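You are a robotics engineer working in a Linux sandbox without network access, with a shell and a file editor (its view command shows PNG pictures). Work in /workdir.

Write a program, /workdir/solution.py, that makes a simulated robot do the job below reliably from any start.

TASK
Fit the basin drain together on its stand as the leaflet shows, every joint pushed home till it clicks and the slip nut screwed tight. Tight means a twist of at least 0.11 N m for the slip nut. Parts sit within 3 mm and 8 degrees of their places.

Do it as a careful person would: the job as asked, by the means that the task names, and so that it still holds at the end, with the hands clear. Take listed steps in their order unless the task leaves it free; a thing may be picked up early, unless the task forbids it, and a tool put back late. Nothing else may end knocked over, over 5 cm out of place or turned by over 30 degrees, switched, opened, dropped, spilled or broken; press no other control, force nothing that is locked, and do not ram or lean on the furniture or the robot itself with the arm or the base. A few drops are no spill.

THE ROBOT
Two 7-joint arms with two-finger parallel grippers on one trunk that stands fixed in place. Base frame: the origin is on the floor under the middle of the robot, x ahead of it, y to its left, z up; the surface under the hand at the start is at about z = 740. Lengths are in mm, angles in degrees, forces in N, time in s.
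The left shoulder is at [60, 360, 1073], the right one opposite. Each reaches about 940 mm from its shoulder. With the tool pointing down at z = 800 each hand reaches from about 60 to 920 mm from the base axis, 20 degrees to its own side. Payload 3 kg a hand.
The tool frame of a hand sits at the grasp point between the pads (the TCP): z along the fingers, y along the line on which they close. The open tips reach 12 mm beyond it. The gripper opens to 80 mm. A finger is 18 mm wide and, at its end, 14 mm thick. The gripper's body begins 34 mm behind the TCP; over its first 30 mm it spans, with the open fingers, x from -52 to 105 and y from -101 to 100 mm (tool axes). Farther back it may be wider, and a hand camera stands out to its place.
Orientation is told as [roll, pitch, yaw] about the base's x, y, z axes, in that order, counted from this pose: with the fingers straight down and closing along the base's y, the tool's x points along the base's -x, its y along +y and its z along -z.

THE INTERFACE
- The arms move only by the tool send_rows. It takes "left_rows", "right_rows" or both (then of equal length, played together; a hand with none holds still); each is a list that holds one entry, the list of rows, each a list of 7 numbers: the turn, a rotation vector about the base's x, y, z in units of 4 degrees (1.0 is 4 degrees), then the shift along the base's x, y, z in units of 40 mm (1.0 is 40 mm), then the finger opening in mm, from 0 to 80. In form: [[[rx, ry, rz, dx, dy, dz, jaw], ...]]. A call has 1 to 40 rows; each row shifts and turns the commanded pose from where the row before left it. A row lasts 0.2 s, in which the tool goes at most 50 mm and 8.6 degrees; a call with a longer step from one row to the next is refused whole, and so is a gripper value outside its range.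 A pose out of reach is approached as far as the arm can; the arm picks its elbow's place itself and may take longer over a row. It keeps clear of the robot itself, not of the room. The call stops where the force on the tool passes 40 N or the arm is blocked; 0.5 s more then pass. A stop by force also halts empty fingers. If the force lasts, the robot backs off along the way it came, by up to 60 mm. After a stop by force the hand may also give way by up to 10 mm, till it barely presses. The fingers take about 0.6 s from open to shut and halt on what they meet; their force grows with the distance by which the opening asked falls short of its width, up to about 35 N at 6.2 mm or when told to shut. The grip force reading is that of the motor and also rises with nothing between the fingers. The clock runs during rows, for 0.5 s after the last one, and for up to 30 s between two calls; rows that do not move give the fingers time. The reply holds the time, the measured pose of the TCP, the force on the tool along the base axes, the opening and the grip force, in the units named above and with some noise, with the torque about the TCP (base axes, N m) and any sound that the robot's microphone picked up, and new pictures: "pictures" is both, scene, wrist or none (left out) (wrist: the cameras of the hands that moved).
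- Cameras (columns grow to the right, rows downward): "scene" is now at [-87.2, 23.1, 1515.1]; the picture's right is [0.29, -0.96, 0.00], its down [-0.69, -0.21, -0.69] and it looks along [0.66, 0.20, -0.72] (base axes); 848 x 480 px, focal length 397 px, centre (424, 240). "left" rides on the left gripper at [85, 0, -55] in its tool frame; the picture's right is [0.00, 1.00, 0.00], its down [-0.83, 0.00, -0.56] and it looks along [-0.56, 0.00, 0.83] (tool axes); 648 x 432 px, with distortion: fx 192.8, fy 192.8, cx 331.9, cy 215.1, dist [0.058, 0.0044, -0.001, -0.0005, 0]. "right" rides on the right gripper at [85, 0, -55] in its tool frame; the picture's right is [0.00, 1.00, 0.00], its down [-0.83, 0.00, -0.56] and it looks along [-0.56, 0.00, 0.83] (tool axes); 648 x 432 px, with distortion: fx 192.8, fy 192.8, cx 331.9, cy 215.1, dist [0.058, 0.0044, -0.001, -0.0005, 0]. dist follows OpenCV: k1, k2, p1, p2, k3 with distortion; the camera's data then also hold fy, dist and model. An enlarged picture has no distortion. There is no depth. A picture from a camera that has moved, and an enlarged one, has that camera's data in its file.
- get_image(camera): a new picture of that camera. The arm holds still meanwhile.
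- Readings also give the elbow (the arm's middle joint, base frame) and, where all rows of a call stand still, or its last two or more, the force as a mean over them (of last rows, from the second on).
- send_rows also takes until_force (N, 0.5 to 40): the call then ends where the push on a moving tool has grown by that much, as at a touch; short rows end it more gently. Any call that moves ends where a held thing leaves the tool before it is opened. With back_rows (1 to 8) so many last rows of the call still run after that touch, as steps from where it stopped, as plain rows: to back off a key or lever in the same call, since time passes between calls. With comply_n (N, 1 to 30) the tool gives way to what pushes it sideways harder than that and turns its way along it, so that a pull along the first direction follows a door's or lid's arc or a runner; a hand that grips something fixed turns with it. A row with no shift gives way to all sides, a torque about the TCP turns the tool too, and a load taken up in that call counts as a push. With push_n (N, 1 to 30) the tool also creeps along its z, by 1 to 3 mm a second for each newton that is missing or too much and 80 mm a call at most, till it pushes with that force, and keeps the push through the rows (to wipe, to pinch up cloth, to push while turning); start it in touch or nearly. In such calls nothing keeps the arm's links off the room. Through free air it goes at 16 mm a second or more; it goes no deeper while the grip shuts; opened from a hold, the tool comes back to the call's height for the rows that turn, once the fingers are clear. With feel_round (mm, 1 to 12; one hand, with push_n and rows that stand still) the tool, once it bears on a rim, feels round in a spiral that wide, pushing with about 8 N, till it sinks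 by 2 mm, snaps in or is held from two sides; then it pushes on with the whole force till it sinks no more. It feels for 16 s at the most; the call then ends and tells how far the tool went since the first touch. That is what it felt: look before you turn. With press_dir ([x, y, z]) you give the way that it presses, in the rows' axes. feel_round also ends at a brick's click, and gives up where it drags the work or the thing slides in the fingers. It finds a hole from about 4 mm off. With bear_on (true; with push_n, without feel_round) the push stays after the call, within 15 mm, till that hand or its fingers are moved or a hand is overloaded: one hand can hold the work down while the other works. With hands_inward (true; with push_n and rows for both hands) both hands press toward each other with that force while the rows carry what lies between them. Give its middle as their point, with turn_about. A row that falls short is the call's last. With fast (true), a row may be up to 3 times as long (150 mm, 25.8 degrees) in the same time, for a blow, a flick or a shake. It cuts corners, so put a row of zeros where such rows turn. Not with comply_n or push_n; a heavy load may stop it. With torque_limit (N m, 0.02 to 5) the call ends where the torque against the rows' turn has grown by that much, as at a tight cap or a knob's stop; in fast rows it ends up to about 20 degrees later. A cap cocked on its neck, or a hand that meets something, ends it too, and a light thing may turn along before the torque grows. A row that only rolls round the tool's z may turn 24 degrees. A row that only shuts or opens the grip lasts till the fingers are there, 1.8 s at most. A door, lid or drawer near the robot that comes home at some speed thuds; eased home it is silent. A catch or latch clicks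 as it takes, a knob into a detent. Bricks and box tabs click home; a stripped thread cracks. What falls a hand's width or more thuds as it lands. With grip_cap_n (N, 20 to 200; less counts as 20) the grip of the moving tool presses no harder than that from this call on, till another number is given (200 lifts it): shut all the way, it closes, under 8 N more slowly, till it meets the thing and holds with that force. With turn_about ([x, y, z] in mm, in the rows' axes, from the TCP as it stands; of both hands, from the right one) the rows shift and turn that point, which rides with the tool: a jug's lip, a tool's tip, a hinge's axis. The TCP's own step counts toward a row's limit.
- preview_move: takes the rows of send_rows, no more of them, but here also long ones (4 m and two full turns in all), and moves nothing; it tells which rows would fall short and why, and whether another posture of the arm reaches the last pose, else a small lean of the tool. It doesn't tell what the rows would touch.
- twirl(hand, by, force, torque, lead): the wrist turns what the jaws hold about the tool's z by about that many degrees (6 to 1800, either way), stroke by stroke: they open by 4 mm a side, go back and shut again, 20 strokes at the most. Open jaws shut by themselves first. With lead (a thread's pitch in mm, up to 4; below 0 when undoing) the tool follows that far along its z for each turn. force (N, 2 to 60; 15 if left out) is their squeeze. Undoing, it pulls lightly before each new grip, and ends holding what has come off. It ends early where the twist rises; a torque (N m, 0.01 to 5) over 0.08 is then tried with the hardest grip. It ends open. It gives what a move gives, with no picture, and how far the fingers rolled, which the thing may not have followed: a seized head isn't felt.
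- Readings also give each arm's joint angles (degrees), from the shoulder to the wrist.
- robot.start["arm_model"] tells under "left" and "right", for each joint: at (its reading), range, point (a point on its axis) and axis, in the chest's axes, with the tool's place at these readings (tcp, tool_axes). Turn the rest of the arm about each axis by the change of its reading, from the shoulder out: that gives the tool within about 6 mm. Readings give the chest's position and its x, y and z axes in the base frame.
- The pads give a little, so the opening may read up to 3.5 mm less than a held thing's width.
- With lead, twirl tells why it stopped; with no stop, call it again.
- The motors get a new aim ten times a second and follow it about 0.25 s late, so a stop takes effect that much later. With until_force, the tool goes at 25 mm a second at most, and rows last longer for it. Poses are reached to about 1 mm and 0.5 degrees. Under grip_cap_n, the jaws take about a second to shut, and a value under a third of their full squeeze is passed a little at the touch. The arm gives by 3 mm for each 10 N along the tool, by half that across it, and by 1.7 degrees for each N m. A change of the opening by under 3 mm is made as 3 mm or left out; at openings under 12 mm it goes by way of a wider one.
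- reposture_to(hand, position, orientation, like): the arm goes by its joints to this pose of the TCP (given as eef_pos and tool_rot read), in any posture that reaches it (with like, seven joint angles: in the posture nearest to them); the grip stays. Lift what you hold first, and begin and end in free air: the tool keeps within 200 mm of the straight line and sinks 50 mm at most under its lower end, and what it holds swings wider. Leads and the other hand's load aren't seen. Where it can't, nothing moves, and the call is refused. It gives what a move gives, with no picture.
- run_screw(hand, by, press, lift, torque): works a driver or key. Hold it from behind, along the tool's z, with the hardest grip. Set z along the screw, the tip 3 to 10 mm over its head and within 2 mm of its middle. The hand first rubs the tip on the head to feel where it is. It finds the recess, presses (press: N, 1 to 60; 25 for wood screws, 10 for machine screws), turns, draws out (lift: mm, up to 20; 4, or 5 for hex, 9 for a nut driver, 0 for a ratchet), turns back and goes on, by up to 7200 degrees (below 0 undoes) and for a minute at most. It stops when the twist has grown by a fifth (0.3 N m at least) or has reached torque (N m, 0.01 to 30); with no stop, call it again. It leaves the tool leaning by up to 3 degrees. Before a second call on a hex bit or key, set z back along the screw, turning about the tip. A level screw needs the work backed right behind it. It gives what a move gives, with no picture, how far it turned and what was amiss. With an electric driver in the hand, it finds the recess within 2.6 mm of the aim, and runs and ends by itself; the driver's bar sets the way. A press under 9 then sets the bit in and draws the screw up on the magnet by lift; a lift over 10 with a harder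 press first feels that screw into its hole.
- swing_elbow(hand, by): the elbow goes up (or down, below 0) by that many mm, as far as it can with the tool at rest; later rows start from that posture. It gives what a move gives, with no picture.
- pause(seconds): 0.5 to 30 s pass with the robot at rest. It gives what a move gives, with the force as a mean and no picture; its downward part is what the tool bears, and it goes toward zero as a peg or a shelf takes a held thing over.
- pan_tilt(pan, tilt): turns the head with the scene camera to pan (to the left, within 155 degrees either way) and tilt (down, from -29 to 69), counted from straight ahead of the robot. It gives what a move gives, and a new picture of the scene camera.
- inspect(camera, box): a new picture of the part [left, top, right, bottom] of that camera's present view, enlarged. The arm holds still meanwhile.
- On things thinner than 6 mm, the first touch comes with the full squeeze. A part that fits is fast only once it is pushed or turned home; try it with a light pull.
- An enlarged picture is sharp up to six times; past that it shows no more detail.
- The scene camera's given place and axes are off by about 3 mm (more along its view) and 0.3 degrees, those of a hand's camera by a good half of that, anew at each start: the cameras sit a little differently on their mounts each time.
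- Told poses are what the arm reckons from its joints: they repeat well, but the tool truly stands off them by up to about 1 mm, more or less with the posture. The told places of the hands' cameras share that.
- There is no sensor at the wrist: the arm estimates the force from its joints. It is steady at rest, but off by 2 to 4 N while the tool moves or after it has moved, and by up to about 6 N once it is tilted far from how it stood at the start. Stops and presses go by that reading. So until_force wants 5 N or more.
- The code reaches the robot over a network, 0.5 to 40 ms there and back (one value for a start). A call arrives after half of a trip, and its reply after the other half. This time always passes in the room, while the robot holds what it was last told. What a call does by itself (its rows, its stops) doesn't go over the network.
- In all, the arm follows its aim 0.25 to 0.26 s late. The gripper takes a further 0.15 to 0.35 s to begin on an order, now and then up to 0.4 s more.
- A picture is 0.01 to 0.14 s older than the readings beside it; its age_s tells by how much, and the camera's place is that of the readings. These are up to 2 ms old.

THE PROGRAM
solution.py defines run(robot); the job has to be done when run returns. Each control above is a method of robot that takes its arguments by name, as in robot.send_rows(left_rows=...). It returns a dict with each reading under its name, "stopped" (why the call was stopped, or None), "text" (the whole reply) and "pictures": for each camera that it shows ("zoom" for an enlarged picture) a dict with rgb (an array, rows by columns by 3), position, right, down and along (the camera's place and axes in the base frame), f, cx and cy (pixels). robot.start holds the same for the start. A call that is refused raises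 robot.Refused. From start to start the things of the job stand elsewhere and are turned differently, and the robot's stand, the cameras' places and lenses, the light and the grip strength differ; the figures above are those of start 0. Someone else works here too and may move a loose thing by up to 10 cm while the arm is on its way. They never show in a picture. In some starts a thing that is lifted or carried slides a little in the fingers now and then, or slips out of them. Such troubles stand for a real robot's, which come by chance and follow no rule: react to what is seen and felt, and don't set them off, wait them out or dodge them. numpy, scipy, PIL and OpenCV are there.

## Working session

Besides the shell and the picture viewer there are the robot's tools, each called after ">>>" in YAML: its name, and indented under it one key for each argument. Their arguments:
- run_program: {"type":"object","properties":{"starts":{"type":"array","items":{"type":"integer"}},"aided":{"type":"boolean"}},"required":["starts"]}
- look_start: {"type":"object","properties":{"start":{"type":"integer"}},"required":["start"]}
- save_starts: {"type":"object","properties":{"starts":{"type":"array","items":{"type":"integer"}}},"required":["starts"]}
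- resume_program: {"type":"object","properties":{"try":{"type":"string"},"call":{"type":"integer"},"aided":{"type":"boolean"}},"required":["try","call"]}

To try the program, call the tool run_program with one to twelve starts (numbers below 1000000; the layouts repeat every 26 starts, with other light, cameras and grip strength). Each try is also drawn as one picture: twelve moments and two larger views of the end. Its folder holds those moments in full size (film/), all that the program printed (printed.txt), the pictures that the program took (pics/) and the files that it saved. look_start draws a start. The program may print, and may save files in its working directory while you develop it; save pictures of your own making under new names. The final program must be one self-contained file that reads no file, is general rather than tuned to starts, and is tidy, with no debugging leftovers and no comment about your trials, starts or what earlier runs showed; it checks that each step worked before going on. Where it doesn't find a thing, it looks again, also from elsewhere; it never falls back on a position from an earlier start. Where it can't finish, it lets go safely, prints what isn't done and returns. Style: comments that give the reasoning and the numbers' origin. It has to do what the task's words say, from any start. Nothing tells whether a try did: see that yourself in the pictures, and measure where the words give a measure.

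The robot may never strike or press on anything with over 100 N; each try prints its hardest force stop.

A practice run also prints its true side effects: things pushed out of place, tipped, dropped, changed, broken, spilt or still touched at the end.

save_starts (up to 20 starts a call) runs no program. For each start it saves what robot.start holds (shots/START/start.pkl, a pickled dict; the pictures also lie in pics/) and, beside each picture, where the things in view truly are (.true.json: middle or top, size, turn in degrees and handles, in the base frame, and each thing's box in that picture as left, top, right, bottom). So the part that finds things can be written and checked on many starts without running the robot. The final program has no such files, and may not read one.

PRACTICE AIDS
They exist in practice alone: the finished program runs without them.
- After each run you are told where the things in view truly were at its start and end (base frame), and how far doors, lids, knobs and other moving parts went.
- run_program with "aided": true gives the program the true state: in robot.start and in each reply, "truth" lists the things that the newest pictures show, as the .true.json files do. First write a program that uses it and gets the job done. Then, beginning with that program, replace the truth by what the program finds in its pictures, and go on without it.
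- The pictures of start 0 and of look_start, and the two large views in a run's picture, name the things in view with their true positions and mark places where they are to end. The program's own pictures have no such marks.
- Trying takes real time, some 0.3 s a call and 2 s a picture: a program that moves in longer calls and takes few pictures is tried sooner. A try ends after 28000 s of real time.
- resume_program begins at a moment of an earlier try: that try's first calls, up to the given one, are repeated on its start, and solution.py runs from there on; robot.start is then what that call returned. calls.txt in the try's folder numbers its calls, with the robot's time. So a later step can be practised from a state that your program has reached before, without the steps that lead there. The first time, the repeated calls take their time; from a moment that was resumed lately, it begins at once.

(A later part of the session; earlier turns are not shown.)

```bash
cd /workdir/dev; wc -l *.py; ls ../runs | tail -12
```

```text
   344 a_geom.py
   133 b_arm.py
    72 basic.py
    10 c1.py
    32 c2.py
    17 c3.py
     8 c4.py
    21 c5.py
   252 c_vision.py
    19 cases.py
    11 d1.py
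     8 d2.py
    18 d3.py
     8 d4.py
    30 d5.py
     8 d6.py
   388 d_plan.py
     5 e1.py
   857 e_job.py
     4 ed.py
   119 f_dev.py
    28 g1.py
    31 g2.py
    12 g3.py
    13 g4.py
    24 g5.py
    12 g6.py
    91 geo0.py
    19 h1.py
    54 h2.py
    11 h3.py
    11 lib.py
    12 mont.py
    10 o1.py
     8 o2.py
    10 off.py
    41 p1.py
    29 rec.py
    11 s1.py
     5 s2.py
     9 s3.py
    13 st1.py
    10 st2.py
     5 stop.py
    11 summ.py
    12 t2.py
    13 t3.py
     9 t4.py
    12 t5.py
     3 t6.py
    20 t_arm.py
    10 t_cmp.py
    35 t_drop.py
    15 t_false.py
    16 t_hold.py
    56 t_kin.py
    27 t_look.py
    24 t_part.py
    28 t_plan.py
    14 t_survey.py
     1 x.py
    30 x1.py
    26 x2.py
    12 x3.py
    30 x4.py
    21 x5.py
    21 x6.py
    10 x7.py
  3289 total
031_start128
031_start129
032_start120
032_start130
032_start131
032_start132
032_start133
032_start134
032_start135
032_start136
033_start133
034_start133
```

```bash
cd /workdir/dev; cat e_job.py | sed -n 1,420p
```

```text
# ------------------------------------------------------------------------------------------ robot

class Trouble(Exception):
    """A step did not work out; the job takes a fresh look and tries again."""


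HANDS = ('left', 'right')
PARKED = {'left': (450, 480, 1170), 'right': (450, -330, 1150)}  # there neither arm hides the bench from the head


def other(hand):
    return HANDS[hand == 'left']


class Load:
    """A part in a hand: hold is its pose in the tool frame, width the one at which it is gripped."""

    def __init__(self, hand, name, hold, width):
        self.hand, self.name, self.hold, self.width, self.part = hand, name, hold, width, PARTS[name]
        self.tried, self.failures = False, 0  # whether it has touched its joint, and how often fitting it was broken off

    def balls(self):
        return balls_at(self.hold[None], load_balls(self.part))[0]


class Body:
    """The robot's calls, in terms of poses."""

    def __init__(self, robot):
        self.robot, self.now = robot, dict(robot.start)
        chest = pose(np.array(self.now['chest axes']).T, self.now['chest position'])
        self.arms = {hand: Arm(self.now['arm_model'][hand], chest) for hand in HANDS}
        self.lenses = dict(self.now['pictures'])
        self.mounts = {hand: inv(self.tool(hand)) @ self.camera_pose(hand) for hand in HANDS}
        self.jaws = {hand: 80.0 for hand in HANDS}
        self.offsets = {}  # how far each hand's camera sits off its told place, in the tool frame
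        self.load = None
        self.heard = ''  # the sounds since this was last emptied

    def camera_pose(self, camera):
        lens = self.lenses[camera]
        return pose(np.array([lens['right'], lens['down'], lens['along']]).T, lens['position'])

    def tool(self, hand):
        R = Rotation.from_euler('xyz', self.now[hand + '_tool_rot'], degrees=True).as_matrix()
        return pose(R @ TOOL_DOWN, self.now[hand + '_eef_pos'])

    def joints(self, hand):
        return np.array(self.now[hand + '_joint angles'], float)

    def width(self, hand):
        return float(self.now[hand + '_grip_width'])

    def carries(self, hand):
        return self.load is not None and self.load.hand == hand

    def carried(self):
        """The pose of the part that is being carried."""
        return self.tool(self.load.hand) @ self.load.hold

    def hand_balls(self, hand):
        return np.vstack([hand_balls(self.width(hand))] + ([self.load.balls()] if self.carries(hand) else []))

    def balls(self, hand, Q=None):
        """The arm, its hand and its load as balls, as they stand or in each of the postures Q."""
        tools, links = self.arms[hand].balls(self.joints(hand)[None] if Q is None else Q)
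        return np.concatenate([links, balls_at(tools, self.hand_balls(hand))], 1)

    def call(self, control, **arguments):
        try:
            reply = getattr(self.robot, control)(**arguments)
        except self.robot.Refused as refusal:
            raise Trouble(f'{control} was refused: {refusal}') from None
        self.now.update(reply)
        self.heard += ''.join(line for line in reply['text'].splitlines() if line.startswith('heard'))
        if self.load and self.width(self.load.hand) < self.load.width - 12:
            self.load = None
            raise Trouble('the part slipped out of the fingers')
        return reply

    def rows(self, hand, count, turn_by=np.zeros(3), shift_by=np.zeros(3), **options):
        row = [*map(float, turn_by / 4 / count), *map(float, shift_by / 40 / count), float(self.jaws[hand])]
        return self.call('send_rows', **{hand + '_rows': [[row] * count]}, pictures='none', **options)

    def move(self, hand, T, pace=20.0, spin=6.0, about=np.zeros(3), **options):
        """Straight to the pose T, by pace mm or spin degrees a row; tells why the move was stopped, if it was.

        about: the point of the tool frame that goes straight while the tool turns.
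        """
        tool = self.tool(hand)
        shift_by, turn_by = gap(tool @ shift(about), T @ shift(about))
        count = int(np.clip(np.ceil(max(norm(shift_by) / pace, norm(turn_by) / spin)), 1, 40))
        if about.any():
            options['turn_about'] = (tool[:3, :3] @ about).tolist()
        return self.rows(hand, count, turn_by, shift_by, **options)['stopped']

    def aim(self, hand, T, within=0.6, tries=2):
        """Takes out what is left after a move, which ends up to 1 mm and 0.5 degrees off; a degree counts as 2 mm."""
        for _ in range(tries):
            shift_by, turn_by = gap(self.tool(hand), T)
            if max(norm(shift_by), 2 * norm(turn_by)) > within:
                self.move(hand, T)

    def set_jaws(self, hand, opening):
        if opening > 0 and self.carries(hand):
            self.load = None
        if opening != self.jaws[hand]:
            self.jaws[hand] = opening
            self.rows(hand, 1)

    def grip(self, hand, width):
        self.set_jaws(hand, 0)
        if not -5 < self.width(hand) - width < 2:  # the pads give by up to 3.5 mm
            raise Trouble('the fingers did not close on the part')

    def press(self, hand, way, force, count, **options):
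        """An arm that presses down also thrusts outward, by 0.3 of the force; leaning the way inward by 0.15 takes that out."""
        outward = unit((self.tool(hand)[:3, 3] - self.arms[hand].points[0]) * [1, 1, 0])
        self.rows(hand, count, push_n=force, press_dir=unit(way + 0.15 * way[2] * outward).tolist(), **options)

    def swing(self, hand, q):
        """To the posture q, in pieces short enough for the arm to go straight in its joints."""
        start = self.joints(hand)
        change = np.abs(q - start)
        for posture in np.linspace(start, q, 2 + int(change[:6].max() / 50))[1:] if change.max() > 3.5 else ():
            T = self.arms[hand].chain(posture[None])[0][0]
            R = T[:3, :3] @ TOOL_DOWN
            angles = [heading(R[2, :0:-1]), -float(np.degrees(np.arcsin(np.clip(R[2, 0], -1, 1)))), heading(R[:, 0])]
            reply = self.call('reposture_to', hand=hand, position=T[:3, 3].tolist(), orientation=angles, like=posture.tolist())
            if reply['stopped']:
                raise Trouble(reply['stopped'])

    def enlarge(self, camera, low, high):
        """The enlarged picture of what lies between two directions (right, down; per unit of depth)."""
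        lens = self.lenses[camera]
        size = lens['rgb'].shape[1::-1]
        low, high = (np.clip(np.array([lens['cx'], lens['cy']]) + lens['f'] * np.array(d), 0, size) for d in (low, high))
        if (high - low).min() < 20:
            raise Trouble('the camera does not see that place')
        return self.call('inspect', camera=camera, box=[int(c) for c in (*low, *high)])['pictures']['zoom']

    def look(self, hand, P, margin):
        """A view of the hand's camera that holds the points P with margin mm round them."""
        q = place(inv(self.tool(hand) @ self.mounts[hand]), P)
        depth = np.maximum(q[:, 2:], 30)
        picture = self.enlarge(hand, ((q[:, :2] - margin) / depth).min(0), ((q[:, :2] + margin) / depth).max(0))
        view = View([picture], hand_shape(self.width(hand) + 1).at(self.tool(hand)))
        view.eye += self.tool(hand)[:3, :3] @ self.offsets.get(hand, np.zeros(3))
        return view

    def see_fingers(self, hand):
        """The hand's camera sits up to 5 mm off its told place; the open fingers show by how much."""
        tool, shape = self.tool(hand), finger_edges(self.width(hand))
        view = View([self.enlarge(hand, (-0.77, 0.05), (0.77, 0.62))])
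        slides = np.mgrid[-8:9:2.0, -6:7:2.0, -8:9:2.0].reshape(3, -1).T @ tool[:3, :3].T
        scores = view.along_creases(view.creases(tool[:3, 3]), *view.outline(shape.at(tool), Shape()), slides)
        fits = [settle(view, shape, moved(tool, slide), (9, 9, 9, 0.01, 0.01, 0.01), Shape(), 2.0) for slide in slides[np.argsort(-scores)[:40]]]
        T, edges = max(fits, key=lambda result: result[1])
        if edges > 0.65:
            self.offsets[hand] = -(inv(tool) @ T)[:3, 3]

    def overview(self):
        """The work area from the head, in two enlarged halves: about 0.9 mm a pixel."""
        if norm(np.subtract(self.now['head pan, tilt'], (0, 42))) > 1:
            self.lenses['scene'] = self.call('pan_tilt', pan=0, tilt=42)['pictures']['scene']
        return View([self.enlarge('scene', (left, -0.18), (left + 0.665, 0.196)) for left in (-0.82, -0.34)])


# -------------------------------------------------------------------------------------- workplace

FOUND, SURE = 0.38, 0.5  # merits: what counts as having seen a part, and as leaving no doubt
WORK_AREA = (480, -320, 1150, 830)  # of the bench, as (x, y, x, y)
LOOKOUTS = (('left', 230), ('left', 540), ('right', -90))  # each hand sees a strip of it 440 mm wide
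# The surest first: what is found is left out of the picture when the next is sought.
SEARCH_ORDER = ('medium pipe', 'long pipe', 'short pipe', 'cap', 'trap', 'stand', 'tee', 'adapter', 'leaflet', 'slip nut', 'tailpiece')


class Workplace(Body):
    """Knows what stands where, and moves the arms round it."""

    def __init__(self, robot):
        super().__init__(robot)
        self.parts = dict(PARTS)  # the stand's entry grows by what is fitted
        self.at = {}              # the poses of the stand, the leaflet and the loose parts
        self.fitted = {}          # the fitted parts' poses in the stand's frame
        self.lost = set()         # what the hands' cameras have to seek, as the head missed it or was wrong about it
        self.rough = set()        # what only the head has seen: its camera is off by up to 25 mm on the bench
        self.bias = np.zeros(3)   # that error, as far as the hands' cameras have shown it
        self.slack = 0.0          # how much of the room wanted the present plan gives up
        self.wall = self.front = None  # the y of the wall on the left, and the x from which on the bench is known to be

    def attach(self, name, seat):
        """Takes down where a part sits on the stand; None, that it doesn't."""
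        self.fitted = {part: T for part, T in {**self.fitted, name: seat}.items() if T is not None}
        self.parts['stand'] = make_stand(self.assembly())

    def assembly(self, *but):
        return sum((PARTS[name].shape.at(T) for name, T in self.fitted.items() if name not in but), Shape())

    def shapes(self, *but):
        return [self.parts[name].shape.at(T) for name, T in self.at.items() if name not in but]

    def others(self, *but):
        return sum(self.shapes(*but), Shape())

    def room(self, hand, *but, also=(), slack=0.0):
        clutter = Shape().box([450, -900, BENCH_Z], [1200, -330, BENCH_Z + 100])  # somebody else's things lie there
        return Room([*self.shapes(*but), *also, clutter, Balls(self.balls(other(hand))[0])], self.wall or np.inf, self.slack + slack)

    def travel(self, hand, q):
        route = find_route(self.arms[hand], self.room(hand), self.joints(hand), q, self.hand_balls(hand))
        if route is None:
            raise Trouble('no free way for the arm')
        for posture in route:
            self.swing(hand, posture)

    def park(self, hand, spot=None):
        """Takes the arm out of the head's view; but a load stays low over the bench, in case it should slip."""
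        T = self.tool(hand)
        if self.wall is None and T[1, 3] > 600:  # it may start between two studs of the wall: straight out of there first
            self.move(hand, moved(T, (600 - T[1, 3]) * EY))
        if not self.carries(hand):
            return self.travel(hand, self.arms[hand].solve(pose(TOOL_DOWN, spot or PARKED[hand])[None])[0][0])
        side = self.wall - 190 if hand == 'left' else -210
        tools = np.array([pose(R, (self.front + x, side, z)) for R in (T[:3, :3], TOOL_DOWN) for x in (120, 170) for z in range(860, 1100, 40)])
        costs, postures = rate(self.arms[hand], self.room(hand, slack=-15), [(tools, self.hand_balls(hand))])
        if np.isfinite(costs).any():
            self.travel(hand, postures[(costs + tools[:, 2, 3] / 100).argmin()])

    def find(self, view, name, area, merits):
        """Searches the area for the thing.  It keeps its old place unless it shows better elsewhere: it may just be hidden."""
        if name != 'leaflet':  # only that stands beyond the hands' reach
            area = (*area[:2], min(area[2], 1000), area[3])
        T, merit = search(view, self.parts[name], self.others(name), area)
        if merit >= np.clip(merits[name] + 0.1, FOUND, SURE):
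            self.at[name], merits[name] = T, merit
            self.rough.add(name)
        return merit

    def survey(self):
        """Parks the arms and finds every thing afresh, as somebody may have moved it; with a load, only the stand."""
        for hand in HANDS:
            self.park(hand)
            if hand not in self.offsets and self.jaws[hand] == 80:
                self.see_fingers(hand)
        view = self.overview()
        view.eye += self.bias
        settled = {*self.fitted, *{'leaflet'} & set(self.at)}  # later on, the drain hides too much of the leaflet
        names = ['stand'] if self.load else [name for name in SEARCH_ORDER if name not in settled]
        merits = dict.fromkeys(names, 0.0)
        for name in filter(self.at.__contains__, names):
            seen, merits[name] = confirm(view, self.parts[name], self.at[name], self.others(name), reach=9.0)
            if merits[name] >= SURE and norm(gap(self.at[name], seen)[0]) > 6:
                self.at[name] = seen
                self.rough.add(name)
        for name in names:
            if merits[name] < SURE and self.find(view, name, WORK_AREA, merits) > SURE + 0.15:
                self.lost.discard(name)
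        if self.wall is None:
            self.wall = wall_line(view, self.others())
        self.lost |= set(names) - set(self.at)
        for hand, y in LOOKOUTS:
            missing = [name for name in names if name in self.lost]
            if missing and not self.carries(hand):
                self.park(hand, (600, y, 1120))
                area = (WORK_AREA[0], y - 220, WORK_AREA[2], y + 220)
                view = self.look(hand, np.array([[x, side, BENCH_Z] for x in (520, 950) for side in area[1::2]]), 30)
                self.lost -= {name for name in missing if self.find(view, name, area, merits) >= SURE}
                self.park(hand)
        self.need('stand', 'leaflet')
        if self.front is None:
            with contextlib.suppress(Trouble):  # this shows the head's error before a hand comes near to anything
                self.see_stand('left', PARTS['stand'].shape.skin())
            self.front = self.others().skin()[:, 0].min()

    def need(self, *names):
        for name in names:
            if name not in self.at:
                raise Trouble(f'the {name} is nowhere to be seen')

    def note(self, name, T):
        """Takes down a pose seen by a hand.  What the head got wrong here, it got wrong for the neighbours too."""
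        error = gap(self.at[name], T)[0] * [1, 1, 0]
        if name in self.rough and norm(error) < (15 if self.bias.any() else 45):  # more than that, and it was moved
            self.bias += error
            self.wall += error[1]
            for neighbour in self.rough:
                self.at[neighbour] = moved(self.at[neighbour], error)
        self.rough.discard(name)
        self.lost.discard(name)
        self.at[name] = T

    def see_part(self, hand, name):
        """Refines the pose of a part on the bench with the hand's camera."""
        part, was = PARTS[name], self.at[name]
        x, y, _ = place(was, part.middle[None])[0]
        view = self.look(hand, place(was, part.skin), 22)
        T, merit = search(view, part, self.others(name), (x - 25, y - 25, x + 26, y + 26), expected=was)
        if merit < FOUND:
            del self.at[name]
            self.lost.add(name)
            raise Trouble(f'the {name} is not where it was')
        self.note(name, part.nearest(T, was))

    def see_stand(self, hand, near, margin=50, turned=1.0):
        """Refines the stand's pose with the hand's camera, by what lies round the points near (in its frame).

        turned: by how many degrees its heading may be off.
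        """
        T = self.at['stand']
        T = shift([*T[:2, 3], BENCH_Z]) @ turn(EZ, heading(T[:3, 0]))
        view = self.look(hand, place(T, near), margin)
        others = self.others('stand') + (self.load.part.shape.at(self.carried()) if self.load else Shape())
        shape, pivot = self.parts['stand'].shape, place(T, near).mean(0)

        def fit(guess):
            return settle(view, shape, guess, (10, 10, 2, 0.1, 0.1, turned), others, 7.0, pivot=pivot)

        slides = np.mgrid[-36:37:3.0, -36:37:3.0, 0:1].reshape(3, -1).T
        P, across = view.outline(shape.at(T), others)
        slide = slides[view.along_creases(view.creases(pivot), P, across, slides).argmax()] if len(P) else slides[0]
        still, slid = fit(T), fit(moved(T, slide))
        T, edges = slid if slid[1] > still[1] + 0.03 else still
        if edges < 0.4:
            raise Trouble('the stand is not where it was')
        self.note('stand', T)
        return view

    def see_joint(self, hand, name):
        """Where the part has to go, going by what it is fitted onto: the parts sit up to 2 degrees askew in each other."""
        joint = JOINTS[name]
        if name == 'tee':  # it stays as it is turned, and half a degree is 2 mm at the trap's far end
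            self.see_stand(hand, PARTS['stand'].shape.skin(), 10)
        view = self.see_stand(hand, place(joint.seat, PARTS[name].skin), turned=0.01 if name == 'tee' else 1.0)
        stand = self.at['stand']
        if joint.onto == 'stand':
            return stand @ joint.seat
        mouth, was = place(stand, joint.mouth(PARTS[name])[None]), stand @ self.fitted[joint.onto]
        others = self.others('stand') + self.assembly(joint.onto).at(stand) + PARTS[name].shape.at(self.carried())
        T = settle(view, PARTS[joint.onto].shape, was, (1.2, 1.2, 1.2, 2, 2, 2), others, 3.0, pivot=mouth[0])[0]
        way, tilt = stand[:3, :3] @ joint.way, gap(was, T)[1]
        tilt -= way * (tilt @ way)
        # The joint's play takes up the first degree, so that the errors don't add up along the drain.
        return moved(turn(unit(tilt), max(norm(tilt) - 1, 0), mouth[0]) @ stand @ joint.seat, (place(T @ inv(was), mouth) - mouth)[0])

    def see_hold(self):
        """Refines the load's pose in the hand, and tells whether it was seen to sit much as reckoned.

        Between flat pads a part can slide and swivel, but hardly move across them.
        """
        load, tool = self.load, self.tool(self.load.hand)
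        view = self.look(load.hand, place(self.carried(), load.part.skin), 15)

        def in_sight(hold):
            return view.outline(load.part.shape.at(tool @ hold), Shape())

        def on_pads(holds):
            """The pads' corners are 13 mm from their middle; the tee and the trap can't slide far."""
            pads = place(inv(holds), PADS[None])[..., 0, :]
            return norm(pads[..., :2], axis=-1) < 13 if load.part.is_round else norm(pads - place(inv(load.hold), PADS[None]), axis=-1) < 30

        def fit(hold, reach, play=(5, 2, 5, 1.5, 6, 3)):
            """Far from the old hold it has to fit better; and it gains nothing by showing little of the part."""
            T, edges = settle(view, load.part.shape, tool @ hold, play, Shape(), reach, tool[:3, :3], tool[:3, 3])
            hold = inv(tool) @ T
            edges *= on_pads(hold).all() * min(len(in_sight(hold)[0]) / (0.8 * len(in_sight(load.hold)[0]) + 1), 1)
            across = place(hold @ inv(load.hold), PADS[None])[0, 1]
            return edges - 0.002 * norm(gap(load.hold, hold)[1]) - 0.02 * abs(across), edges, hold

        def best(fits):
            return max(fits, key=lambda result: result[0])

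        creases, guesses = view.creases(tool[:3, 3]), []
        grid = np.mgrid[-45:46:3.0, 0:1, -45:46:3.0].reshape(3, -1).T
        for angle in range(-60, 61, 4):
            hold = turn(EY, angle, PADS) @ load.hold
            P, across = in_sight(hold)
            slides = grid[on_pads(moved(np.tile(hold, (len(grid), 1, 1)), grid))]
            if len(P):
                thinned = np.diff(np.floor(np.cumsum(view.shares(P)) / 1.5), prepend=-1) > 0
                scores = view.along_creases(creases, P[thinned], across[thinned], slides @ tool[:3, :3].T) * np.sqrt(thinned.sum())
                guesses.append((scores.max(), moved(hold, slides[scores.argmax()])))
        guesses.sort(key=lambda guess: -guess[0])
        shifted = best(fit(hold, 6) for hold in [load.hold] + [hold for _, hold in guesses[:6]])
        for _ in range(3):  # a rim may have been taken for its neighbour: a little nearer or farther, or swivelled, may fit better
            hold, sight = shifted[2], unit(place(shifted[2], load.part.middle[None])[0] - HAND_CAMERA)
            better = best(fit(moved(turn(EY, angle, hold[:3, 3]) @ hold, by * sight), 3) for angle, by in ((-4, 0), (4, 0), (0, -5), (0, 5)))
            if better[0] < shifted[0] + 0.005:
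                break
            shifted = better
        still = fit(load.hold, 3, (2, 2, 2, 1, 1, 1))
        _, edges, hold = shifted if shifted[0] > still[0] + 0.04 else still
        if edges < 0.4:
            return False
        shift_by, turn_by = gap(load.hold, hold)
        load.hold = load.part.nearest(hold, load.hold)
        return norm(shift_by) < 3 and norm(turn_by) < 2


# -------------------------------------------------------------------------------------------- job

class Job(Workplace):
    def __init__(self, robot):
        super().__init__(robot)
        self.retreats = {}  # for a hand that is in among things, the pose from which it came
        self.cleared = set()  # the parts that have been moved out of the way
        self.drawn = np.zeros(3)  # how far the stand has been drawn from its place

    def approach(self, hand, T, back=HOVER - 15):
        """From the hover to a pose next to things: slowly, so that a touch ends the move gently."""
        self.move(hand, backed(T, back))
        self.retreats[hand] = self.tool(hand)
        if self.move(hand, T, until_force=14):
            raise Trouble('the hand met something on its way')
        self.aim(hand, T, 1.0)

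    def let_go(self, hand):
        self.set_jaws(hand, min(80.0, self.width(hand) + 16))
```

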